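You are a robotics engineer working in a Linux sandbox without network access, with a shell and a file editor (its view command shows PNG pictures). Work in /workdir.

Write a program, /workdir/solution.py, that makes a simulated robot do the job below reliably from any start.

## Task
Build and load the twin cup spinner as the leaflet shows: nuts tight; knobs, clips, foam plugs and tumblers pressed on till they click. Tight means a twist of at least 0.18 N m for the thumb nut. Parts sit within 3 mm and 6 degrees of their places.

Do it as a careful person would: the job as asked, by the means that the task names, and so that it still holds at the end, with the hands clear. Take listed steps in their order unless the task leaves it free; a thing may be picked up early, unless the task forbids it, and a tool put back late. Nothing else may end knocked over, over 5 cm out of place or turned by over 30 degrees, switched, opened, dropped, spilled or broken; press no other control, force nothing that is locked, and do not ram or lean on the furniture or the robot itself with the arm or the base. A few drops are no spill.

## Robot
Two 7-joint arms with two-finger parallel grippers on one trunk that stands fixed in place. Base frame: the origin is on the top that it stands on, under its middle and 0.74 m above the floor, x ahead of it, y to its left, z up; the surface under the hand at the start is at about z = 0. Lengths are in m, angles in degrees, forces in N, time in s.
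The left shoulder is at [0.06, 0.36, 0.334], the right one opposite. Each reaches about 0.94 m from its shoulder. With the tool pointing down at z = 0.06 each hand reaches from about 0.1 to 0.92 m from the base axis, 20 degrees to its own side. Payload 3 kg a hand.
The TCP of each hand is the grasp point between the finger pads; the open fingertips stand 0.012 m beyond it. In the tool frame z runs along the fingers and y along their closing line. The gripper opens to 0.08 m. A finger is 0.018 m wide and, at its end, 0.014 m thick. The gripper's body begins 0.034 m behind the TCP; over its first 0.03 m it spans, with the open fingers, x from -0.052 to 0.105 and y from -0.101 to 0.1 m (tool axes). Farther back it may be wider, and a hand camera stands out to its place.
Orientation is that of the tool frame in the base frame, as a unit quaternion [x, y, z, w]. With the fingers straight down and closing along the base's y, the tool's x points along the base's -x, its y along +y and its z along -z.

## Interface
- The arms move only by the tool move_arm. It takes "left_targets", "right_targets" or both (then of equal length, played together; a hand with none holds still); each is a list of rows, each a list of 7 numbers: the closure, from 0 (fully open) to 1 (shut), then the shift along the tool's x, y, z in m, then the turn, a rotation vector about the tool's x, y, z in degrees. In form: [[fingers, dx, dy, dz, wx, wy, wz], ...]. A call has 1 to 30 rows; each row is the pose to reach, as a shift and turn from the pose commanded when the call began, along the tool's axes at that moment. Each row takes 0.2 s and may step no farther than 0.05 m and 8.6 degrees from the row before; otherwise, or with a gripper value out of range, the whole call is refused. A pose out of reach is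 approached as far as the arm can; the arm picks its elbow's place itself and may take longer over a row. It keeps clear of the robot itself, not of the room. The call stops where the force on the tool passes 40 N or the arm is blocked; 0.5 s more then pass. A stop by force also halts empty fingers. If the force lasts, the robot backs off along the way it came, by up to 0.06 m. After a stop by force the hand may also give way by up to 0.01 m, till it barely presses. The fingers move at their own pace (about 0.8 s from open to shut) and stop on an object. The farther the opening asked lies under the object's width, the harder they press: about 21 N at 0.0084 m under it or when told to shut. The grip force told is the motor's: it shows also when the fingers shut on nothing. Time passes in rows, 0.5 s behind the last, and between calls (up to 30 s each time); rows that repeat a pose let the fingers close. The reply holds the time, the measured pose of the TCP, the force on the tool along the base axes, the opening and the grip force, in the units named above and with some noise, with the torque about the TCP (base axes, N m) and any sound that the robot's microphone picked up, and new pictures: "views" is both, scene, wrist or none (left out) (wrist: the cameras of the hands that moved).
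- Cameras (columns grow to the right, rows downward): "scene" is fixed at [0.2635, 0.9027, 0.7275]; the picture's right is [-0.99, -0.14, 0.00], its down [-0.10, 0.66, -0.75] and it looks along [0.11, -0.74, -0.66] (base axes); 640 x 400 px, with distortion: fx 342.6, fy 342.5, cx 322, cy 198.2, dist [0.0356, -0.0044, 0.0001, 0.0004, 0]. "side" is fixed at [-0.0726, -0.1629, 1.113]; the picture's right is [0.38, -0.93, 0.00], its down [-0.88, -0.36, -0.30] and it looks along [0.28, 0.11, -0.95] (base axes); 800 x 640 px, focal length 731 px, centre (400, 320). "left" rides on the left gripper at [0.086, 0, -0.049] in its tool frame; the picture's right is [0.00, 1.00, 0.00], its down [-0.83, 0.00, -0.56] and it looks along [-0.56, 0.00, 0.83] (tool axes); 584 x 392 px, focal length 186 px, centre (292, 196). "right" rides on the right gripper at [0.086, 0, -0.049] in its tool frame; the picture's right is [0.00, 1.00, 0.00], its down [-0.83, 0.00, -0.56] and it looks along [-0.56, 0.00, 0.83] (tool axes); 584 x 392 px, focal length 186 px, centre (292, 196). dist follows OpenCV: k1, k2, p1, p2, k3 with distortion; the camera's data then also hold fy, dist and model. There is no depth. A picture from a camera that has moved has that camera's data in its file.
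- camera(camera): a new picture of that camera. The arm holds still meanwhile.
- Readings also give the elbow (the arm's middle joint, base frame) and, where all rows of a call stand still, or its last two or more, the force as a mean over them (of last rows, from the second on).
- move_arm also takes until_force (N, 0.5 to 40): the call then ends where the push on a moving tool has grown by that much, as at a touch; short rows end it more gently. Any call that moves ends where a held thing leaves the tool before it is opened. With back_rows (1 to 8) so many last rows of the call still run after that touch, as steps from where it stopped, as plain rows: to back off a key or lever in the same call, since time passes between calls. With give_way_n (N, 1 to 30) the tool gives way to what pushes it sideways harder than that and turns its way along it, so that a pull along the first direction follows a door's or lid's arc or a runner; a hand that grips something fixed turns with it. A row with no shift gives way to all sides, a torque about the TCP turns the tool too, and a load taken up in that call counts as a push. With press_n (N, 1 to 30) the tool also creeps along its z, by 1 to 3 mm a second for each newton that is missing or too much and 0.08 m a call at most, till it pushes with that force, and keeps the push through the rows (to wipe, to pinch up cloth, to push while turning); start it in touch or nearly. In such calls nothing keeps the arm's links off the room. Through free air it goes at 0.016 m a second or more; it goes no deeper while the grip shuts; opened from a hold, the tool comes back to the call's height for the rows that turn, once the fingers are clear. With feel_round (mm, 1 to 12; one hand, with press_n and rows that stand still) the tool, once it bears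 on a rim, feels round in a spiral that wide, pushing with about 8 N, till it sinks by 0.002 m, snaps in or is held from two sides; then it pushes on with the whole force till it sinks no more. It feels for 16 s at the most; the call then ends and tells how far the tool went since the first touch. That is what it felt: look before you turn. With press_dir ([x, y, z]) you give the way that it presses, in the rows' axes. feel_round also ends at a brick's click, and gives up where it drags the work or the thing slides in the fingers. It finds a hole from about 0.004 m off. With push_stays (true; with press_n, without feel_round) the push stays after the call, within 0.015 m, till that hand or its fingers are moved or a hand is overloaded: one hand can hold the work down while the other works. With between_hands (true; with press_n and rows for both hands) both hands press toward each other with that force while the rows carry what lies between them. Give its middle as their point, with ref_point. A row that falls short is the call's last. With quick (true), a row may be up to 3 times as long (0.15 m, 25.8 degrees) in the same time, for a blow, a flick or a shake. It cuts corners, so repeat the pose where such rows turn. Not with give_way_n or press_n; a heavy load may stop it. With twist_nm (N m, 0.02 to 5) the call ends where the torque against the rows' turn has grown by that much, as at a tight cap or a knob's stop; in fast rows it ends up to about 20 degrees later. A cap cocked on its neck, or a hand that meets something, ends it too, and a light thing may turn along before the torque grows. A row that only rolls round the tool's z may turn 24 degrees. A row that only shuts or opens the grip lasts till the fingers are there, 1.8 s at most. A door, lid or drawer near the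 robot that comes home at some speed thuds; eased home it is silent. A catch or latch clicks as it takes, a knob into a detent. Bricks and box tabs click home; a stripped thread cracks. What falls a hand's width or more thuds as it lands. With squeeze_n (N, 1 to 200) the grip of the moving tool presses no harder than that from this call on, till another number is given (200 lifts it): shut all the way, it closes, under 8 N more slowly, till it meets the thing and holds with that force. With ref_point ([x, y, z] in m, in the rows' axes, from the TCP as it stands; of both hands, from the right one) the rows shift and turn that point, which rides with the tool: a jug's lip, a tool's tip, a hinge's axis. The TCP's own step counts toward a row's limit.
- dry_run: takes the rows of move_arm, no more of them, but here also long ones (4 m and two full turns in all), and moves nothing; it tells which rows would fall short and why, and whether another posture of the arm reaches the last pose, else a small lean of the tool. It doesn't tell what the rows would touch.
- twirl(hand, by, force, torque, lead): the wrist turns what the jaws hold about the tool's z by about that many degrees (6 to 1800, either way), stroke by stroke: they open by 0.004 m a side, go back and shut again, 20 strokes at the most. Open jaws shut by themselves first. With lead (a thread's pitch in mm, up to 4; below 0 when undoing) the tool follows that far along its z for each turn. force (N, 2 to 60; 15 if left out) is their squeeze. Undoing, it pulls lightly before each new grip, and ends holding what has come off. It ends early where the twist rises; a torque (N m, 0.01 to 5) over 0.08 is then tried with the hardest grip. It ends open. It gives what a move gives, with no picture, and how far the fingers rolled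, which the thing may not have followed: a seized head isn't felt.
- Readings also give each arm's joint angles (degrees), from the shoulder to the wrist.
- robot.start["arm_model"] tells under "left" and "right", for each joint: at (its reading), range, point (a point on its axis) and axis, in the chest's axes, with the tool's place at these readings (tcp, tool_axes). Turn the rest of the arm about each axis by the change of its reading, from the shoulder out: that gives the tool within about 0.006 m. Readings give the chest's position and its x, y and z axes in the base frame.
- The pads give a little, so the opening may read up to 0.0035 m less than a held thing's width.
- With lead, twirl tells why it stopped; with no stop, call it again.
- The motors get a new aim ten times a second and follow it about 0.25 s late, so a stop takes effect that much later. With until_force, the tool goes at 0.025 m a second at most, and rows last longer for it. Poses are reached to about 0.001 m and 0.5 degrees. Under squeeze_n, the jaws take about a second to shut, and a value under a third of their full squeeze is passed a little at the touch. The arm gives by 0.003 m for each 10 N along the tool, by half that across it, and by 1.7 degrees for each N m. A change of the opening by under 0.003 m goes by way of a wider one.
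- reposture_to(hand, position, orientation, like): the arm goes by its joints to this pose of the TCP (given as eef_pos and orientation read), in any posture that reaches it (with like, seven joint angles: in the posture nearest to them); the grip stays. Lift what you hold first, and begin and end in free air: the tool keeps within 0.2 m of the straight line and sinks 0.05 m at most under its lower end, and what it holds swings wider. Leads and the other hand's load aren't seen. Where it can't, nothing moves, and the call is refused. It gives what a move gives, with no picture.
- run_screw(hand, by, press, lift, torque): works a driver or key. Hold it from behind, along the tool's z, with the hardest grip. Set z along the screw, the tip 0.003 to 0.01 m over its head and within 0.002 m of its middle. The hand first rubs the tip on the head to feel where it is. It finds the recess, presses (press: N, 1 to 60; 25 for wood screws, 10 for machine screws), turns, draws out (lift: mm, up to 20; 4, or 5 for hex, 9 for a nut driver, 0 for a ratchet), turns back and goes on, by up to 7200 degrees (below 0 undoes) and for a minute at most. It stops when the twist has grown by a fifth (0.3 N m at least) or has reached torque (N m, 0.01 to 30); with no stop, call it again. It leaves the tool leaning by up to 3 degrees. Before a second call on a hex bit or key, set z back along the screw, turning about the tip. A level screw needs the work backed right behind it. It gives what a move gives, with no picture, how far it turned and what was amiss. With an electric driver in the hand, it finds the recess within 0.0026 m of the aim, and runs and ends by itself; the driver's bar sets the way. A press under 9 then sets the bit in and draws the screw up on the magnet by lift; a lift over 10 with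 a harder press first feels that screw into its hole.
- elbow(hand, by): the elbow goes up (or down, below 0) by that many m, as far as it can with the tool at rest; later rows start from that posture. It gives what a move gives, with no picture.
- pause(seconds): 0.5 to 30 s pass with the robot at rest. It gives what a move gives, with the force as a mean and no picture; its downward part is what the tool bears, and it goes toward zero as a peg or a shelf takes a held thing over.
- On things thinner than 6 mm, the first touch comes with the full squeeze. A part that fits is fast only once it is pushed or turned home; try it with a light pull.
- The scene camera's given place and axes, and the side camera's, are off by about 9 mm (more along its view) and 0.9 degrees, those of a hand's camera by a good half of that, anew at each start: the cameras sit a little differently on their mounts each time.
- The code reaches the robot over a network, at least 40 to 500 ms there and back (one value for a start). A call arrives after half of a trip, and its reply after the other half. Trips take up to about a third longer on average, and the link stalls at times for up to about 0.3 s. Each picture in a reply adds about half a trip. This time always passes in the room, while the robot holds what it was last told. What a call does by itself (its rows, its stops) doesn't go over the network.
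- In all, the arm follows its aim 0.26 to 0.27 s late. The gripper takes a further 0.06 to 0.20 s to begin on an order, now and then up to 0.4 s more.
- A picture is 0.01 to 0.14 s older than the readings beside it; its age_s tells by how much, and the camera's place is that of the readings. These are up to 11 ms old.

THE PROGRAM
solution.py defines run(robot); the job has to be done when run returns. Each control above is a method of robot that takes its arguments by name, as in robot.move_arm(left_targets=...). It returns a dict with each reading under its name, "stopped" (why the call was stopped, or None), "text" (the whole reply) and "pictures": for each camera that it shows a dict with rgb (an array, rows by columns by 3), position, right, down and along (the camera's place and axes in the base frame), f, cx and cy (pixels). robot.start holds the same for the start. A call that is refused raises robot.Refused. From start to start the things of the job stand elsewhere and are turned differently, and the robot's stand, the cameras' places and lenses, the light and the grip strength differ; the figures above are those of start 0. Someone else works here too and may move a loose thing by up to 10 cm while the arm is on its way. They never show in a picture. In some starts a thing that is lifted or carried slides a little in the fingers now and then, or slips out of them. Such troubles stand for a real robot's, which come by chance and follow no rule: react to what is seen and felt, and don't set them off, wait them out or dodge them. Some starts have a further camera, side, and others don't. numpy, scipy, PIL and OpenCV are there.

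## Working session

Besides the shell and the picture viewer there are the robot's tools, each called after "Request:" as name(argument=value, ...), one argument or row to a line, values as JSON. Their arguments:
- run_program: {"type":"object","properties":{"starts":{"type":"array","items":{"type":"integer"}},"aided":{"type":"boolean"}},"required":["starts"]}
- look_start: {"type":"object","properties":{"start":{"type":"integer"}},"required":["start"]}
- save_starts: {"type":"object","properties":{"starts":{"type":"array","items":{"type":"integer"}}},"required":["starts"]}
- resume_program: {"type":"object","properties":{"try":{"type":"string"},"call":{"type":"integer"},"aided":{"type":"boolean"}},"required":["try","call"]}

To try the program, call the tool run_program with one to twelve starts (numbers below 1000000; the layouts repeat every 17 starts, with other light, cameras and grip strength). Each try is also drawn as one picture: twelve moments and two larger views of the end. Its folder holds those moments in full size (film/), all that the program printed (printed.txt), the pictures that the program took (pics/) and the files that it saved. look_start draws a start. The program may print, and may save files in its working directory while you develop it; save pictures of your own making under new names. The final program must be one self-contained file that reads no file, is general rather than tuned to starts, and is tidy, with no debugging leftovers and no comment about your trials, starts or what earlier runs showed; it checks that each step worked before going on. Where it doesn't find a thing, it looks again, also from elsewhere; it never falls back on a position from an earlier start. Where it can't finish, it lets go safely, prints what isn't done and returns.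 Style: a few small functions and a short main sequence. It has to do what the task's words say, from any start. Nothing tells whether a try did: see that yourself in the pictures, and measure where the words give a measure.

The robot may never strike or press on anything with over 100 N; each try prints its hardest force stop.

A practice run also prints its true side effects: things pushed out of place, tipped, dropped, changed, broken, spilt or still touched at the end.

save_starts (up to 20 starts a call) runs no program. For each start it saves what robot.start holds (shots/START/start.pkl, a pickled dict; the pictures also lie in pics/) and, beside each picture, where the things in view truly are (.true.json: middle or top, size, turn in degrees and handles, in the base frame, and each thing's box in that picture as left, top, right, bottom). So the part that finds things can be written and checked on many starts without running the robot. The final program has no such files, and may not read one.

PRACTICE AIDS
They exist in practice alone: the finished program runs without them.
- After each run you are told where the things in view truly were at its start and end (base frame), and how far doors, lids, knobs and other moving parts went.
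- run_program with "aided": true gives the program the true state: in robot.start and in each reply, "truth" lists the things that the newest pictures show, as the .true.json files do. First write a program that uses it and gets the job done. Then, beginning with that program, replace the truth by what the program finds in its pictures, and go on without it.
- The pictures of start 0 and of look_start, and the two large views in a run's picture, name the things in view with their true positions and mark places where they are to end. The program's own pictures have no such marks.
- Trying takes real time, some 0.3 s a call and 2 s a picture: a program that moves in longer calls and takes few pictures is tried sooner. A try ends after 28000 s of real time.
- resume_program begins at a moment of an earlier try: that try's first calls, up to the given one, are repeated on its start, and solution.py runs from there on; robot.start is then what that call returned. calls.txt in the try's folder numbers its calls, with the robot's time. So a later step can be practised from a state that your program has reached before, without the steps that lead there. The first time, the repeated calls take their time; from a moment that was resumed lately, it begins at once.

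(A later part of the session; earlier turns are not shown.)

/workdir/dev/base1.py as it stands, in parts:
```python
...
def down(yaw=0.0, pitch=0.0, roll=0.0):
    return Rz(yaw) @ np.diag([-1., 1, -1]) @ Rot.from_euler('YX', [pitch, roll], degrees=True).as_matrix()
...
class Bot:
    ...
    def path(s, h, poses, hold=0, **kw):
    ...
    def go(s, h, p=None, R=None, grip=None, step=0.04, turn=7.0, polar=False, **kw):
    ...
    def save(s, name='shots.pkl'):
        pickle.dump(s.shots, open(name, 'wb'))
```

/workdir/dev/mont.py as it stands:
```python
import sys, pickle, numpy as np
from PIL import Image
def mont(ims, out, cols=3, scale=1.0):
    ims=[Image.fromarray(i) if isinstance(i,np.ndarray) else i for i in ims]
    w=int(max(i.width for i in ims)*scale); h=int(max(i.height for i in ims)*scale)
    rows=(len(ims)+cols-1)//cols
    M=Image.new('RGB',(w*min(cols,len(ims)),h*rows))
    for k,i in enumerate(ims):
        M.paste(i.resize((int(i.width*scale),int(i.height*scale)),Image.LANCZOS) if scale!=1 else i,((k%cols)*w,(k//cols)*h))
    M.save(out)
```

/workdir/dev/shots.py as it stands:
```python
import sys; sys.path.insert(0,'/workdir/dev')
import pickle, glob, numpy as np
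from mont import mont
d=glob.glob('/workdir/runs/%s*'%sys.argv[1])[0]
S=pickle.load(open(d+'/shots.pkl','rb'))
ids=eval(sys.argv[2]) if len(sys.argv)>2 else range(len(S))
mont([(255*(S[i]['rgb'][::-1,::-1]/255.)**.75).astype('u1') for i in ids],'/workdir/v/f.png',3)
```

Request:
run_program(
  starts=[3,20,37],
)

```text
start 3: the program ran to its end; ended at 33 s after 23 calls; force stops 0; side effects: none; picture: runs/017_start3/film.png
truly, at the start (base frame, m): spinner base plate middle [0.371, -0.203, 0.01], turned -98.0 degrees; support bridge middle [0.277, 0.191, 0.021], turned -91.0 degrees; spinner motor middle [0.185, 0.054, 0.048], turned -109.0 degrees; bearing saddle middle [0.45, 0.175, 0.015], turned -90.0 degrees; drip tray middle [0.262, -0.502, 0.008], turned -96.0 degrees; pink collar arm middle [0.478, -0.553, 0.027], turned 159.0 degrees; spinner motor middle [0.329, 0.082, 0.048], turned -91.0 degrees; bearing saddle middle [0.56, 0.145, 0.015], turned -79.0 degrees; drip tray middle [0.356, -0.533, 0.008], turned -94.0 degrees; green collar arm middle [0.532, -0.573, 0.027], turned -21.0 degrees; speed knob middle [0.422, 0.027, 0.009], turned -87.0 degrees; keeper clip middle [0.478, 0.044, 0.027], turned -84.0 degrees; pink foam plug middle [0.208, -0.621, 0.064], turned -111.0 degrees; black skinny tumbler middle [0.318, -0.725, 0.065], turned -101.0 degrees; speed knob middle [0.413, 0.068, 0.009], turned -106.0 degrees; keeper clip middle [0.475, 0.094, 0.027], turned -84.0 degrees
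truly, at the end (base frame, m): spinner base plate middle [0.371, -0.203, 0.01], turned -98.0 degrees; support bridge middle [0.277, 0.191, 0.021], turned -91.0 degrees; spinner motor middle [0.185, 0.054, 0.048], turned -109.0 degrees; bearing saddle middle [0.45, 0.175, 0.015], turned -90.0 degrees; drip tray middle [0.262, -0.502, 0.008], turned -96.0 degrees; pink collar arm middle [0.478, -0.553, 0.027], turned 159.0 degrees; spinner motor middle [0.329, 0.082, 0.048], turned -91.0 degrees; bearing saddle middle [0.56, 0.145, 0.015], turned -79.0 degrees; drip tray middle [0.356, -0.533, 0.008], turned -94.0 degrees; green collar arm middle [0.532, -0.573, 0.027], turned -21.0 degrees; speed knob middle [0.422, 0.027, 0.009], turned -87.0 degrees; keeper clip middle [0.478, 0.044, 0.027], turned -84.0 degrees; pink foam plug middle [0.208, -0.621, 0.064], turned -111.0 degrees; black skinny tumbler middle [0.318, -0.725, 0.065], turned -101.0 degrees; speed knob middle [0.413, 0.068, 0.009], turned -106.0 degrees; keeper clip middle [0.475, 0.094, 0.027], turned -84.0 degrees
rep [10, -20, 0, 135, 0, 65, 10] dmax 36.0 dt 1.9 got [9.4, -20.0, 0.7, 134.9, 0.2, 65.1, 9.9] err [-0.1  0.5  0.3] clock: 6.4
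rep [20, -20, 0, 135, 0, 65, 10] dmax 11.0 dt 1.0 got [19.0, -20.0, 1.1, 135.0, 0.2, 65.0, 9.8] err [-0.1  0.3  0.2] clock: 7.4
rep [50, -20, 0, 135, 0, 65, 100] dmax 90.0 dt 2.9 got [47.3, -20.0, 2.6, 135.0, 0.8, 65.0, 99.4] err [-0.4 -0.2 -0.3] clock: 10.3
rep [50, -20, 0, 135, 0, 65, -150] dmax 249.0 dt 6.6 got [51.2, -19.9, -1.1, 135.0, -0.3, 65.0, -149.7] err [-0.2 -0.3 -0.4] clock: 16.9
rep [80, -40, -60, 135, -40, 75, 0] dmax 150.0 dt 4.3 got [76.9, -36.9, -58.1, 135.4, -37.0, 72.9, -2.3] err [-0.2 -0.2  0. ] clock: 21.2
[75.6, -37.5, -54.1, 131.4, -34.8, 78.1, -3.4]
[76.9, -36.6, -58.5, 135.5, -37.0, 72.5, -2.5]
[76.2, -38.0, -54.9, 131.7, -35.5, 78.0, -3.2]
[77.0, -36.5, -58.5, 135.3, -36.9, 72.6, -2.6]
rep [60, -40, -40, 160, -80, 90, 0] dmax 43.0 dt 1.8 got [56.8, -38.7, -37.5, 160.1, -79.1, 87.5, -0.7] err [ 0.1 -0.6  0.3] clock: 26.0
[55.8, -42.1, -33.3, 157.9, -76.2, 91.1, -5.5]
[55.4, -37.1, -36.5, 160.2, -78.6, 86.2, -0.1]
[55.1, -41.7, -33.1, 157.8, -76.4, 90.8, -5.5]
[55.9, -37.8, -36.6, 160.1, -78.7, 87.0, -0.4]
rep [30, -20, 0, 135, 0, 65, 10] dmax 79.0 dt 2.6 got [30.6, -20.1, -0.5, 135.1, -0.2, 64.8, 10.2] err [-0.4  0.   0.2] clock: 32.2
[0.25, -0.36, 0.3] every row is in reach
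[0.33, -0.36, 0.13] every row is in reach
[0.3, -0.2, 0.03] every row is in reach
[0.2, -0.2, 0.05] right hand would fall short: row 1 (row 1: joint 4 at its end (1 is at the shoulder); short by 0.088 m and 0.0 degrees; another posture of the arm reaches the last pose)
[0.1, -0.1, 0.1] every row is in reach
[0.1, 0, 0.2] every row is in reach
[0.35, 0.42, 0.33] right hand would fall short: row 1 (row 1: the arm would meet the other arm; short by 0.13 m and 0.0 degrees; no clear posture reaches the last pose from here)
18.704726219177246

start 20: the program ran to its end; ended at 33 s after 23 calls; force stops 0; side effects: none; picture: runs/017_start20/film.png
truly, at the start (base frame, m): spinner base plate middle [0.371, -0.203, 0.01], turned -98.0 degrees; support bridge middle [0.277, 0.191, 0.021], turned -91.0 degrees; spinner motor middle [0.185, 0.054, 0.048], turned -109.0 degrees; bearing saddle middle [0.45, 0.175, 0.015], turned -90.0 degrees; drip tray middle [0.262, -0.502, 0.008], turned -96.0 degrees; pink collar arm middle [0.478, -0.553, 0.027], turned 159.0 degrees; spinner motor middle [0.329, 0.082, 0.048], turned -91.0 degrees; bearing saddle middle [0.56, 0.145, 0.015], turned -79.0 degrees; drip tray middle [0.356, -0.533, 0.008], turned -94.0 degrees; green collar arm middle [0.532, -0.573, 0.027], turned -21.0 degrees; speed knob middle [0.422, 0.027, 0.009], turned -87.0 degrees; keeper clip middle [0.478, 0.044, 0.027], turned -84.0 degrees; pink foam plug middle [0.208, -0.621, 0.064], turned -111.0 degrees; black skinny tumbler middle [0.318, -0.725, 0.065], turned -101.0 degrees; speed knob middle [0.413, 0.068, 0.009], turned -106.0 degrees; keeper clip middle [0.475, 0.094, 0.027], turned -84.0 degrees
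truly, at the end (base frame, m): spinner base plate middle [0.371, -0.203, 0.01], turned -98.0 degrees; support bridge middle [0.277, 0.191, 0.021], turned -91.0 degrees; spinner motor middle [0.185, 0.054, 0.048], turned -109.0 degrees; bearing saddle middle [0.45, 0.175, 0.015], turned -90.0 degrees; drip tray middle [0.262, -0.502, 0.008], turned -96.0 degrees; pink collar arm middle [0.478, -0.553, 0.027], turned 159.0 degrees; spinner motor middle [0.329, 0.082, 0.048], turned -91.0 degrees; bearing saddle middle [0.56, 0.145, 0.015], turned -79.0 degrees; drip tray middle [0.356, -0.533, 0.008], turned -94.0 degrees; green collar arm middle [0.532, -0.573, 0.027], turned -21.0 degrees; speed knob middle [0.422, 0.027, 0.009], turned -87.0 degrees; keeper clip middle [0.478, 0.044, 0.027], turned -84.0 degrees; pink foam plug middle [0.208, -0.621, 0.064], turned -111.0 degrees; black skinny tumbler middle [0.318, -0.725, 0.065], turned -101.0 degrees; speed knob middle [0.413, 0.068, 0.009], turned -106.0 degrees; keeper clip middle [0.475, 0.094, 0.027], turned -84.0 degrees
rep [10, -20, 0, 135, 0, 65, 10] dmax 30.0 dt 1.8 got [9.3, -19.9, 0.8, 134.9, 0.0, 64.9, 9.8] err [ 0.3  0.6 -0.2] clock: 5.7
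rep [20, -20, 0, 135, 0, 65, 10] dmax 11.0 dt 1.1 got [18.9, -20.0, 1.2, 135.0, 0.0, 64.9, 9.8] err [-0.1  0.8 -0.4] clock: 6.8
rep [50, -20, 0, 135, 0, 65, 100] dmax 90.0 dt 2.9 got [47.8, -20.1, 2.0, 135.1, 0.7, 64.8, 99.3] err [ 0.3 -0.1 -0.1] clock: 9.7
rep [50, -20, 0, 135, 0, 65, -150] dmax 249.0 dt 6.7 got [50.3, -20.0, -0.2, 135.0, -0.2, 64.9, -149.9] err [ 0.1  0.2 -0.3] clock: 16.4
rep [80, -40, -60, 135, -40, 75, 0] dmax 150.0 dt 4.2 got [76.8, -36.9, -58.1, 135.4, -37.1, 72.7, -2.4] err [-0.1  0.2 -0.5] clock: 20.6
[76.1, -38.2, -54.3, 131.4, -35.4, 78.5, -3.1]
[76.7, -36.8, -58.2, 135.4, -37.1, 72.7, -2.6]
[75.7, -38.6, -53.9, 131.4, -35.4, 78.9, -3.2]
[76.7, -37.0, -58.1, 135.1, -37.1, 73.2, -2.7]
rep [60, -40, -40, 160, -80, 90, 0] dmax 43.0 dt 1.8 got [56.9, -38.5, -37.4, 160.0, -79.0, 87.6, -0.5] err [0.3 0.2 0.2] clock: 25.9
[55.2, -42.8, -33.0, 157.8, -76.4, 91.5, -6.2]
[55.1, -38.0, -35.9, 160.2, -78.4, 86.7, -0.7]
[55.2, -42.8, -33.0, 158.0, -76.4, 91.4, -6.1]
[55.0, -38.1, -35.9, 160.4, -78.5, 86.7, -0.6]
rep [30, -20, 0, 135, 0, 65, 10] dmax 78.0 dt 2.7 got [30.5, -20.0, -0.5, 135.1, -0.2, 64.9, 10.2] err [-0.1  0.1 -0.2] clock: 32.3
[0.25, -0.36, 0.3] every row is in reach
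[0.33, -0.36, 0.13] every row is in reach
[0.3, -0.2, 0.03] every row is in reach
[0.2, -0.2, 0.05] right hand would fall short: row 1 (row 1: joint 4 at its end (1 is at the shoulder); short by 0.088 m and 0.0 degrees; another posture of the arm reaches the last pose)
[0.1, -0.1, 0.1] every row is in reach
[0.1, 0, 0.2] every row is in reach
[0.35, 0.42, 0.33] right hand would fall short: row 1 (row 1: the arm would meet the other arm; short by 0.105 m and 0.0 degrees; no clear posture reaches the last pose from here)
18.495741605758667

start 37: the program ran to its end; ended at 37 s after 23 calls; force stops 0; side effects: none; picture: runs/017_start37/film.png
truly, at the start (base frame, m): spinner base plate middle [0.371, -0.203, 0.01], turned -98.0 degrees; support bridge middle [0.277, 0.191, 0.021], turned -91.0 degrees; spinner motor middle [0.185, 0.054, 0.048], turned -109.0 degrees; bearing saddle middle [0.45, 0.175, 0.015], turned -90.0 degrees; drip tray middle [0.262, -0.502, 0.008], turned -96.0 degrees; pink collar arm middle [0.478, -0.553, 0.027], turned 159.0 degrees; spinner motor middle [0.329, 0.082, 0.048], turned -91.0 degrees; bearing saddle middle [0.56, 0.145, 0.015], turned -79.0 degrees; drip tray middle [0.356, -0.533, 0.008], turned -94.0 degrees; green collar arm middle [0.532, -0.573, 0.027], turned -21.0 degrees; speed knob middle [0.422, 0.027, 0.009], turned -87.0 degrees; keeper clip middle [0.478, 0.044, 0.027], turned -84.0 degrees; pink foam plug middle [0.208, -0.621, 0.064], turned -111.0 degrees; black skinny tumbler middle [0.318, -0.725, 0.065], turned -101.0 degrees; speed knob middle [0.413, 0.068, 0.009], turned -106.0 degrees; keeper clip middle [0.475, 0.094, 0.027], turned -84.0 degrees
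truly, at the end (base frame, m): spinner base plate middle [0.371, -0.203, 0.01], turned -98.0 degrees; support bridge middle [0.277, 0.191, 0.021], turned -91.0 degrees; spinner motor middle [0.185, 0.054, 0.048], turned -109.0 degrees; bearing saddle middle [0.45, 0.175, 0.015], turned -90.0 degrees; drip tray middle [0.262, -0.502, 0.008], turned -96.0 degrees; pink collar arm middle [0.478, -0.553, 0.027], turned 159.0 degrees; spinner motor middle [0.329, 0.082, 0.048], turned -91.0 degrees; bearing saddle middle [0.56, 0.145, 0.015], turned -79.0 degrees; drip tray middle [0.356, -0.533, 0.008], turned -94.0 degrees; green collar arm middle [0.532, -0.573, 0.027], turned -21.0 degrees; speed knob middle [0.422, 0.027, 0.009], turned -87.0 degrees; keeper clip middle [0.478, 0.044, 0.027], turned -84.0 degrees; pink foam plug middle [0.208, -0.621, 0.064], turned -111.0 degrees; black skinny tumbler middle [0.318, -0.725, 0.065], turned -101.0 degrees; speed knob middle [0.413, 0.068, 0.009], turned -106.0 degrees; keeper clip middle [0.475, 0.094, 0.027], turned -84.0 degrees
rep [10, -20, 0, 135, 0, 65, 10] dmax 28.0 dt 1.8 got [9.7, -19.9, 0.4, 134.9, 0.0, 65.1, 10.0] err [0.3 0.3 0. ] clock: 6.2
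rep [20, -20, 0, 135, 0, 65, 10] dmax 10.0 dt 1.4 got [19.0, -20.1, 1.0, 135.0, 0.2, 65.0, 9.7] err [-0.3  0.2  0.1] clock: 7.6
rep [50, -20, 0, 135, 0, 65, 100] dmax 90.0 dt 3.1 got [47.3, -19.9, 2.5, 134.9, 0.9, 65.2, 99.4] err [-0.2  0.2 -0.4] clock: 10.7
rep [50, -20, 0, 135, 0, 65, -150] dmax 249.0 dt 6.8 got [50.6, -20.0, -0.4, 135.1, -0.3, 64.8, -149.6] err [-0.3  0.5 -0.3] clock: 17.5
rep [80, -40, -60, 135, -40, 75, 0] dmax 150.0 dt 4.5 got [76.8, -36.9, -58.1, 135.4, -37.1, 72.7, -2.4] err [ 0.3 -0.4  0. ] clock: 22.0
[75.3, -37.7, -54.1, 131.6, -35.0, 78.0, -3.7]
[76.7, -37.0, -57.8, 135.3, -37.0, 73.0, -2.4]
[76.4, -38.0, -54.6, 131.1, -35.3, 78.5, -3.2]
[76.2, -36.3, -57.5, 135.3, -36.4, 72.6, -2.9]
rep [60, -40, -40, 160, -80, 90, 0] dmax 44.0 dt 2.0 got [56.7, -38.3, -37.2, 160.1, -78.8, 87.6, -0.2] err [-0.3  0.4 -0. ] clock: 28.2
[55.2, -42.5, -32.9, 158.0, -76.3, 91.3, -5.5]
[55.2, -37.3, -35.9, 160.2, -78.3, 86.5, 0.0]
[55.5, -42.1, -33.2, 157.7, -76.4, 91.2, -5.4]
[55.4, -37.4, -36.0, 159.8, -78.3, 86.6, -0.4]
rep [30, -20, 0, 135, 0, 65, 10] dmax 78.0 dt 2.9 got [30.5, -20.1, -0.4, 135.1, -0.3, 64.8, 10.2] err [0.1 0.2 0.1] clock: 35.4
[0.25, -0.36, 0.3] every row is in reach
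[0.33, -0.36, 0.13] every row is in reach
[0.3, -0.2, 0.03] every row is in reach
[0.2, -0.2, 0.05] right hand would fall short: row 1 (row 1: joint 4 at its end (1 is at the shoulder); short by 0.089 m and 0.0 degrees; another posture of the arm reaches the last pose)
[0.1, -0.1, 0.1] every row is in reach
[0.1, 0, 0.2] every row is in reach
[0.35, 0.42, 0.33] right hand would fall short: row 1 (row 1: the arm would meet the other arm; short by 0.094 m and 0.0 degrees; no clear posture reaches the last pose from here)
20.34871745109558
```

```bash
cd /workdir; ls -ld --time-style=full-iso runs/01[7-9]*; cat runs/017*/printed.txt; tail -qn1 runs/01[7-9]*/printed.txt
```

```text
drwxr-xr-x 4 agent agent 4096 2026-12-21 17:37:47.964312874 +0000 runs/017_start20
drwxr-xr-x 4 agent agent 4096 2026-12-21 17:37:48.432312897 +0000 runs/017_start3
drwxr-xr-x 4 agent agent 4096 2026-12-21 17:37:49.828312963 +0000 runs/017_start37
rep [10, -20, 0, 135, 0, 65, 10] dmax 30.0 dt 1.8 got [9.3, -19.9, 0.8, 134.9, 0.0, 64.9, 9.8] err [ 0.3  0.6 -0.2] clock: 5.7
rep [20, -20, 0, 135, 0, 65, 10] dmax 11.0 dt 1.1 got [18.9, -20.0, 1.2, 135.0, 0.0, 64.9, 9.8] err [-0.1  0.8 -0.4] clock: 6.8
rep [50, -20, 0, 135, 0, 65, 100] dmax 90.0 dt 2.9 got [47.8, -20.1, 2.0, 135.1, 0.7, 64.8, 99.3] err [ 0.3 -0.1 -0.1] clock: 9.7
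rep [50, -20, 0, 135, 0, 65, -150] dmax 249.0 dt 6.7 got [50.3, -20.0, -0.2, 135.0, -0.2, 64.9, -149.9] err [ 0.1  0.2 -0.3] clock: 16.4
rep [80, -40, -60, 135, -40, 75, 0] dmax 150.0 dt 4.2 got [76.8, -36.9, -58.1, 135.4, -37.1, 72.7, -2.4] err [-0.1  0.2 -0.5] clock: 20.6
[76.1, -38.2, -54.3, 131.4, -35.4, 78.5, -3.1]
[76.7, -36.8, -58.2, 135.4, -37.1, 72.7, -2.6]
[75.7, -38.6, -53.9, 131.4, -35.4, 78.9, -3.2]
[76.7, -37.0, -58.1, 135.1, -37.1, 73.2, -2.7]
rep [60, -40, -40, 160, -80, 90, 0] dmax 43.0 dt 1.8 got [56.9, -38.5, -37.4, 160.0, -79.0, 87.6, -0.5] err [0.3 0.2 0.2] clock: 25.9
[55.2, -42.8, -33.0, 157.8, -76.4, 91.5, -6.2]
[55.1, -38.0, -35.9, 160.2, -78.4, 86.7, -0.7]
[55.2, -42.8, -33.0, 158.0, -76.4, 91.4, -6.1]
[55.0, -38.1, -35.9, 160.4, -78.5, 86.7, -0.6]
rep [30, -20, 0, 135, 0, 65, 10] dmax 78.0 dt 2.7 got [30.5, -20.0, -0.5, 135.1, -0.2, 64.9, 10.2] err [-0.1  0.1 -0.2] clock: 32.3
[0.25, -0.36, 0.3] every row is in reach
[0.33, -0.36, 0.13] every row is in reach
[0.3, -0.2, 0.03] every row is in reach
[0.2, -0.2, 0.05] right hand would fall short: row 1 (row 1: joint 4 at its end (1 is at the shoulder); short by 0.088 m and 0.0 degrees; another posture of the arm reaches the last pose)
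[0.1, -0.1, 0.1] every row is in reach
[0.1, 0, 0.2] every row is in reach
[0.35, 0.42, 0.33] right hand would fall short: row 1 (row 1: the arm would meet the other arm; short by 0.105 m and 0.0 degrees; no clear posture reaches the last pose from here)
18.495741605758667
rep [10, -20, 0, 135, 0, 65, 10] dmax 36.0 dt 1.9 got [9.4, -20.0, 0.7, 134.9, 0.2, 65.1, 9.9] err [-0.1  0.5  0.3] clock: 6.4
rep [20, -20, 0, 135, 0, 65, 10] dmax 11.0 dt 1.0 got [19.0, -20.0, 1.1, 135.0, 0.2, 65.0, 9.8] err [-0.1  0.3  0.2] clock: 7.4
rep [50, -20, 0, 135, 0, 65, 100] dmax 90.0 dt 2.9 got [47.3, -20.0, 2.6, 135.0, 0.8, 65.0, 99.4] err [-0.4 -0.2 -0.3] clock: 10.3
rep [50, -20, 0, 135, 0, 65, -150] dmax 249.0 dt 6.6 got [51.2, -19.9, -1.1, 135.0, -0.3, 65.0, -149.7] err [-0.2 -0.3 -0.4] clock: 16.9
rep [80, -40, -60, 135, -40, 75, 0] dmax 150.0 dt 4.3 got [76.9, -36.9, -58.1, 135.4, -37.0, 72.9, -2.3] err [-0.2 -0.2  0. ] clock: 21.2
[75.6, -37.5, -54.1, 131.4, -34.8, 78.1, -3.4]
[76.9, -36.6, -58.5, 135.5, -37.0, 72.5, -2.5]
[76.2, -38.0, -54.9, 131.7, -35.5, 78.0, -3.2]
[77.0, -36.5, -58.5, 135.3, -36.9, 72.6, -2.6]
rep [60, -40, -40, 160, -80, 90, 0] dmax 43.0 dt 1.8 got [56.8, -38.7, -37.5, 160.1, -79.1, 87.5, -0.7] err [ 0.1 -0.6  0.3] clock: 26.0
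[55.8, -42.1, -33.3, 157.9, -76.2, 91.1, -5.5]
[55.4, -37.1, -36.5, 160.2, -78.6, 86.2, -0.1]
[55.1, -41.7, -33.1, 157.8, -76.4, 90.8, -5.5]
[55.9, -37.8, -36.6, 160.1, -78.7, 87.0, -0.4]
rep [30, -20, 0, 135, 0, 65, 10] dmax 79.0 dt 2.6 got [30.6, -20.1, -0.5, 135.1, -0.2, 64.8, 10.2] err [-0.4  0.   0.2] clock: 32.2
[0.25, -0.36, 0.3] every row is in reach
[0.33, -0.36, 0.13] every row is in reach
[0.3, -0.2, 0.03] every row is in reach
[0.2, -0.2, 0.05] right hand would fall short: row 1 (row 1: joint 4 at its end (1 is at the shoulder); short by 0.088 m and 0.0 degrees; another posture of the arm reaches the last pose)
[0.1, -0.1, 0.1] every row is in reach
[0.1, 0, 0.2] every row is in reach
[0.35, 0.42, 0.33] right hand would fall short: row 1 (row 1: the arm would meet the other arm; short by 0.13 m and 0.0 degrees; no clear posture reaches the last pose from here)
18.704726219177246
rep [10, -20, 0, 135, 0, 65, 10] dmax 28.0 dt 1.8 got [9.7, -19.9, 0.4, 134.9, 0.0, 65.1, 10.0] err [0.3 0.3 0. ] clock: 6.2
rep [20, -20, 0, 135, 0, 65, 10] dmax 10.0 dt 1.4 got [19.0, -20.1, 1.0, 135.0, 0.2, 65.0, 9.7] err [-0.3  0.2  0.1] clock: 7.6
rep [50, -20, 0, 135, 0, 65, 100] dmax 90.0 dt 3.1 got [47.3, -19.9, 2.5, 134.9, 0.9, 65.2, 99.4] err [-0.2  0.2 -0.4] clock: 10.7
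rep [50, -20, 0, 135, 0, 65, -150] dmax 249.0 dt 6.8 got [50.6, -20.0, -0.4, 135.1, -0.3, 64.8, -149.6] err [-0.3  0.5 -0.3] clock: 17.5
rep [80, -40, -60, 135, -40, 75, 0] dmax 150.0 dt 4.5 got [76.8, -36.9, -58.1, 135.4, -37.1, 72.7, -2.4] err [ 0.3 -0.4  0. ] clock: 22.0
[75.3, -37.7, -54.1, 131.6, -35.0, 78.0, -3.7]
[76.7, -37.0, -57.8, 135.3, -37.0, 73.0, -2.4]
[76.4, -38.0, -54.6, 131.1, -35.3, 78.5, -3.2]
[76.2, -36.3, -57.5, 135.3, -36.4, 72.6, -2.9]
rep [60, -40, -40, 160, -80, 90, 0] dmax 44.0 dt 2.0 got [56.7, -38.3, -37.2, 160.1, -78.8, 87.6, -0.2] err [-0.3  0.4 -0. ] clock: 28.2
[55.2, -42.5, -32.9, 158.0, -76.3, 91.3, -5.5]
[55.2, -37.3, -35.9, 160.2, -78.3, 86.5, 0.0]
[55.5, -42.1, -33.2, 157.7, -76.4, 91.2, -5.4]
[55.4, -37.4, -36.0, 159.8, -78.3, 86.6, -0.4]
rep [30, -20, 0, 135, 0, 65, 10] dmax 78.0 dt 2.9 got [30.5, -20.1, -0.4, 135.1, -0.3, 64.8, 10.2] err [0.1 0.2 0.1] clock: 35.4
[0.25, -0.36, 0.3] every row is in reach
[0.33, -0.36, 0.13] every row is in reach
[0.3, -0.2, 0.03] every row is in reach
[0.2, -0.2, 0.05] right hand would fall short: row 1 (row 1: joint 4 at its end (1 is at the shoulder); short by 0.089 m and 0.0 degrees; another posture of the arm reaches the last pose)
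[0.1, -0.1, 0.1] every row is in reach
[0.1, 0, 0.2] every row is in reach
[0.35, 0.42, 0.33] right hand would fall short: row 1 (row 1: the arm would meet the other arm; short by 0.094 m and 0.0 degrees; no clear posture reaches the last pose from here)
20.34871745109558
18.495741605758667
18.704726219177246
20.34871745109558
```

```bash
cd /workdir
python3 - <<'E'
import sys; sys.path.insert(0,'dev')
import pickle
for r in ('005','006','007','008'):
    import glob
    f=glob.glob(f'runs/{r}*/shots.pkl')
    if f:
        S=pickle.load(open(f[0],'rb')); print(r,[(s['tag'],s['hand']) for s in S], S[0].keys())
E
```

```text
005 [('saddle held', 'left'), ('saddle', 'right'), ('saddle', 'right'), ('saddle', 'right'), ('knob held', 'left'), ('knob', 'right'), ('knob', 'right'), ('knob', 'right')] dict_keys(['position', 'right', 'down', 'along', 'f', 'cx', 'cy', 'age_s', 'rgb', 'tag', 'hand', 'poses', 'gaps'])
006 [('hand', 'right'), ('hand', 'right'), ('hand', 'right'), ('hand', 'right'), ('hand', 'right'), ('hand', 'right')] dict_keys(['position', 'right', 'down', 'along', 'f', 'cx', 'cy', 'age_s', 'rgb', 'tag', 'hand', 'poses', 'gaps'])
```

```bash
cd /workdir; cat dev/base1.py dev/base2.py dev/kin.py > solution.py; cat >> solution.py <<'E'

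def run(robot):
    b = Bot(robot)
    b.go('left', [.3, .15, .3], down(0), polar=True); b.go('right', [.3, -.45, .35], down(0), polar=True)
    b.go('right', [.3, -.17, .42], down(90, -55))
    def shot():
        b.shot('right', 'hand'); b.shots[-1]['q'] = b.last['left_joint angles']; b.shots[-1]['model'] = {k: robot.start[k] for k in ('arm_model', 'chest axes', 'chest position')}
    for yaw, g in ((0, 0), (-90, 0), (-90, 1), (-180, .5), (-270, .5)):
        b.go('left', [.3, .15 if yaw in (0, -180) else .12, .3], down(yaw), grip=g, hold=4); shot()
    b.go('right', [.3, -.05, .24], down(90, -56)); shot()
    b.go('left', [.3, .12, .3], down(-180), hold=2); shot()
    b.go('right', [.3, -.25, .42], down(90, -55))
    b.go('left', [.4, .36, .2], down(0), polar=True); shot()
    b.go('right', [.2, -.2, .3], down(100, -40)); shot()
    b.save()
E
sed -i 's/down(90, -55)/down(90, -56)/g' solution.py
```

```text
(no output)
```

Request:
run_program(
  starts=[3],
)

```text
start 3: the program crashed; ended at 28 s after 17 calls; force stops 0; side effects: none; picture: runs/018_start3/film.png
truly, at the start (base frame, m): spinner base plate middle [0.371, -0.203, 0.01], turned -98.0 degrees; support bridge middle [0.277, 0.191, 0.021], turned -91.0 degrees; spinner motor middle [0.185, 0.054, 0.048], turned -109.0 degrees; bearing saddle middle [0.45, 0.175, 0.015], turned -90.0 degrees; drip tray middle [0.262, -0.502, 0.008], turned -96.0 degrees; pink collar arm middle [0.478, -0.553, 0.027], turned 159.0 degrees; spinner motor middle [0.329, 0.082, 0.048], turned -91.0 degrees; bearing saddle middle [0.56, 0.145, 0.015], turned -79.0 degrees; drip tray middle [0.356, -0.533, 0.008], turned -94.0 degrees; green collar arm middle [0.532, -0.573, 0.027],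 turned -21.0 degrees; speed knob middle [0.422, 0.027, 0.009], turned -87.0 degrees; keeper clip middle [0.478, 0.044, 0.027], turned -84.0 degrees; pink foam plug middle [0.208, -0.621, 0.064], turned -111.0 degrees; black skinny tumbler middle [0.318, -0.725, 0.065], turned -101.0 degrees; speed knob middle [0.413, 0.068, 0.009], turned -106.0 degrees; keeper clip middle [0.475, 0.094, 0.027], turned -84.0 degrees
truly, at the end (base frame, m): spinner base plate middle [0.371, -0.203, 0.01], turned -98.0 degrees; support bridge middle [0.277, 0.191, 0.021], turned -91.0 degrees; spinner motor middle [0.185, 0.054, 0.048], turned -109.0 degrees; bearing saddle middle [0.45, 0.175, 0.015], turned -90.0 degrees; pink collar arm middle [0.478, -0.553, 0.027], turned 159.0 degrees; spinner motor middle [0.329, 0.082, 0.048], turned -91.0 degrees; bearing saddle middle [0.56, 0.145, 0.015], turned -79.0 degrees; drip tray middle [0.356, -0.533, 0.008], turned -94.0 degrees; green collar arm middle [0.532, -0.573, 0.027], turned -21.0 degrees; speed knob middle [0.422, 0.027, 0.009], turned -87.0 degrees; keeper clip middle [0.478, 0.044, 0.027], turned -84.0 degrees; pink foam plug middle [0.208, -0.621, 0.064], turned -111.0 degrees; black skinny tumbler middle [0.318, -0.725, 0.065], turned -101.0 degrees; speed knob middle [0.413, 0.068, 0.009], turned -106.0 degrees; keeper clip middle [0.475, 0.094, 0.027], turned -84.0 degrees; green foam plug middle [0.285, -0.639, 0.064], turned -89.0 degrees
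Traceback (most recent call last):
  File "solution.py", line 160, in run
    b.go('left', [.3, .12, .3], down(-180), hold=2); shot()
    ~~~~^^^^^^^^^^^^^^^^^^^^^^^^^^^^^^^^^^^^^^^^^^^
  File "solution.py", line 47, in go
    return s.path(h, [dec(a + (b - a) * k / n) for k in range(1, n + 1)], **kw)
           ~~~~~~^^^^^^^^^^^^^^^^^^^^^^^^^^^^^^^^^^^^^^^^^^^^^^^^^^^^^^^^^^^^^^
  File "solution.py", line 29, in path
    s.call(h, rows + [rows[-1]] * (0 if poses else hold), **kw)
    ~~~~~~^^^^^^^^^^^^^^^^^^^^^^^^^^^^^^^^^^^^^^^^^^^^^^^^^^^^^
  File "solution.py", line 23, in call
    s.last = s.r.move_arm(**{h + '_targets': [[float(x) for x in r] for r in rows]}, **kw)
             ~~~~~~~~~~~~^^^^^^^^^^^^^^^^^^^^^^^^^^^^^^^^^^^^^^^^^^^^^^^^^^^^^^^^^^^^^^^^^
Refused: row 1 steps farther than a row can; nothing moved
```

```bash
cd /workdir; python3 dev/shots.py 018
```

```text
Traceback (most recent call last):
  File "/workdir/dev/shots.py", line 5, in <module>
    S=pickle.load(open(d+'/shots.pkl','rb'))
                  ~~~~^^^^^^^^^^^^^^^^^^^^^
FileNotFoundError: [Errno 2] No such file or directory: '/workdir/runs/018_start3/shots.pkl'
```

View /workdir/v/f.png

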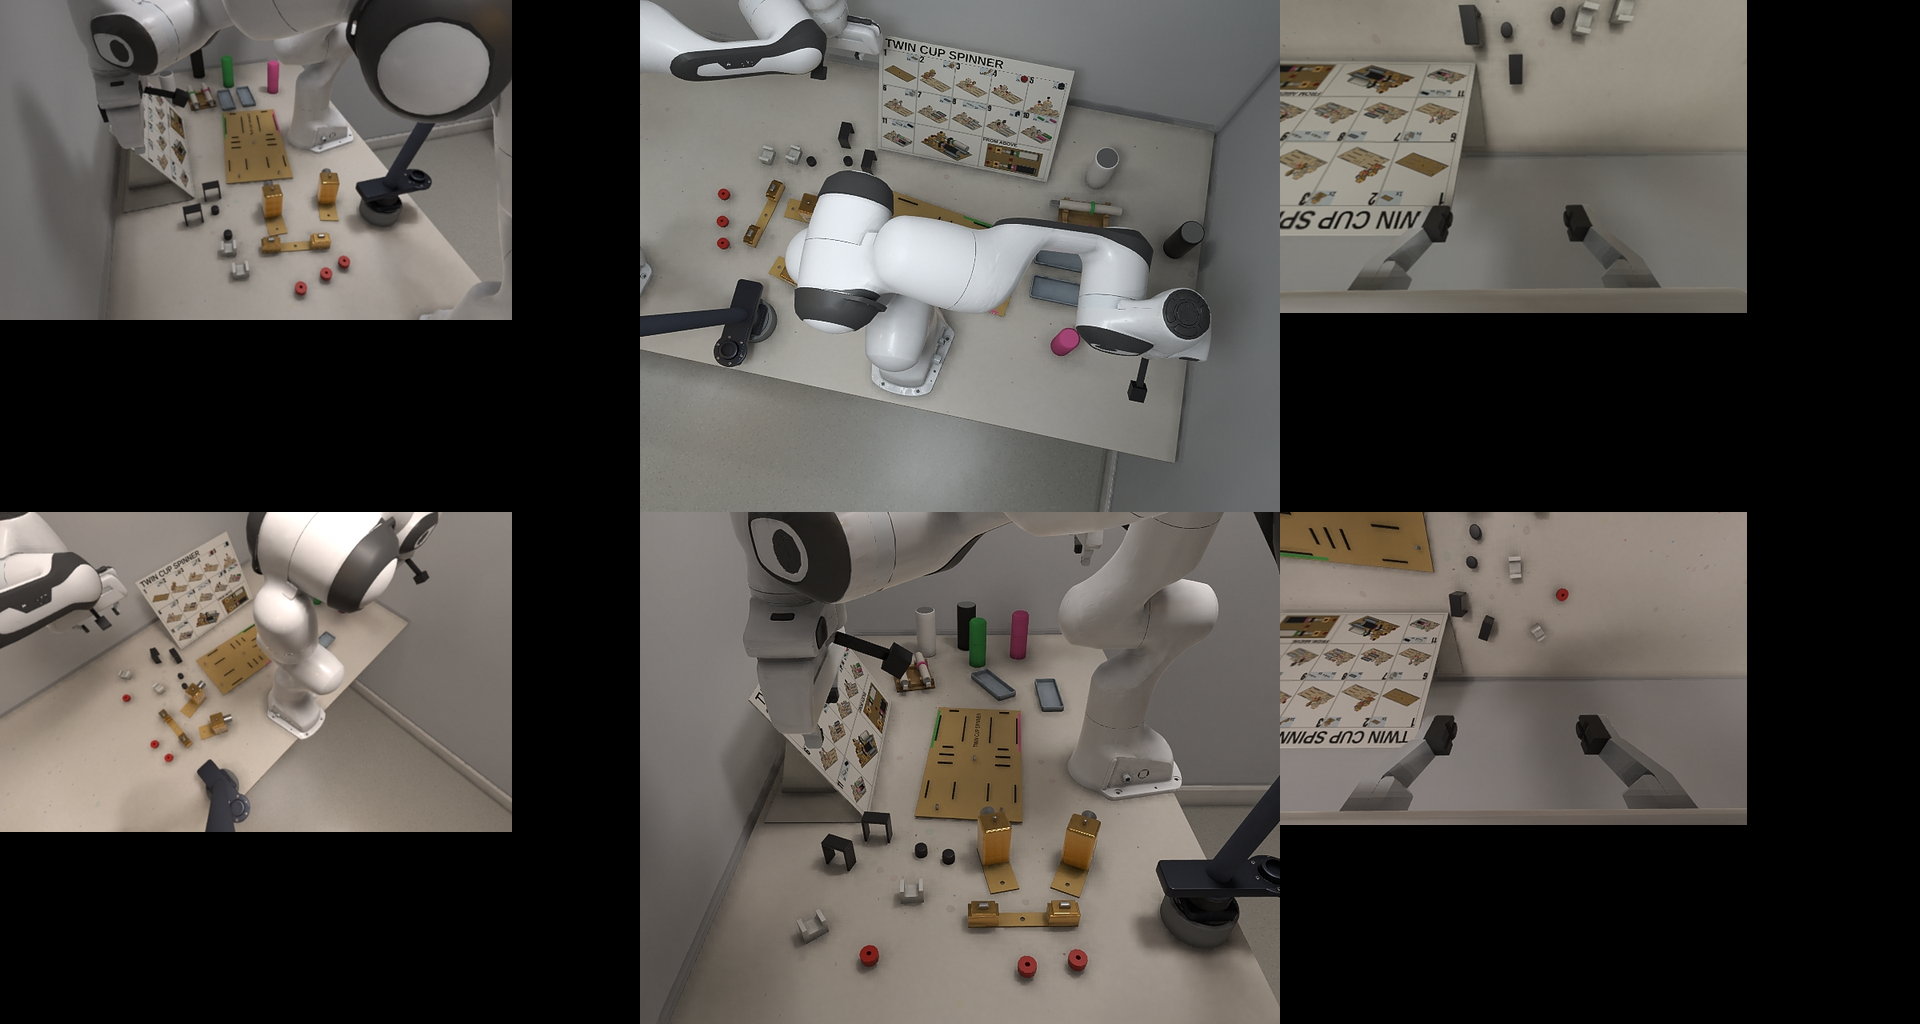

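```bash
cd /workdir; ls runs/018_start3/pics | grep png; cat runs/018_start3/pics/00[1-9]*right.json | head -30; python3 - <<'E'
import sys; sys.path.insert(0,'dev')
import glob, numpy as np
from PIL import Image
from mont import mont
mont([np.array(Image.open(f))[::-1,::-1] for f in sorted(glob.glob('runs/018_start3/pics/*right.png'))[1:]],'v/f.png',3)
E
```

```text
000_left.png
000_right.png
000_scene.png
000_side.png
006_right.png
009_right.png
011_right.png
014_right.png
016_right.png
019_right.png
{"position": [0.2993, -0.2608, 0.3774], "right": [-1.0, 0.0037, 0.002], "down": [0.002, -0.0062, 1.0], "along": [0.0037, 1.0, 0.0062], "f": 185.6, "cx": 292.0, "cy": 196.0, "age_s": 0.103}{"position": [0.2993, -0.2608, 0.3774], "right": [-1.0, 0.0037, 0.002], "down": [0.002, -0.0062, 1.0], "along": [0.0037, 1.0, 0.0062], "f": 185.6, "cx": 292.0, "cy": 196.0, "age_s": 0.108}
```

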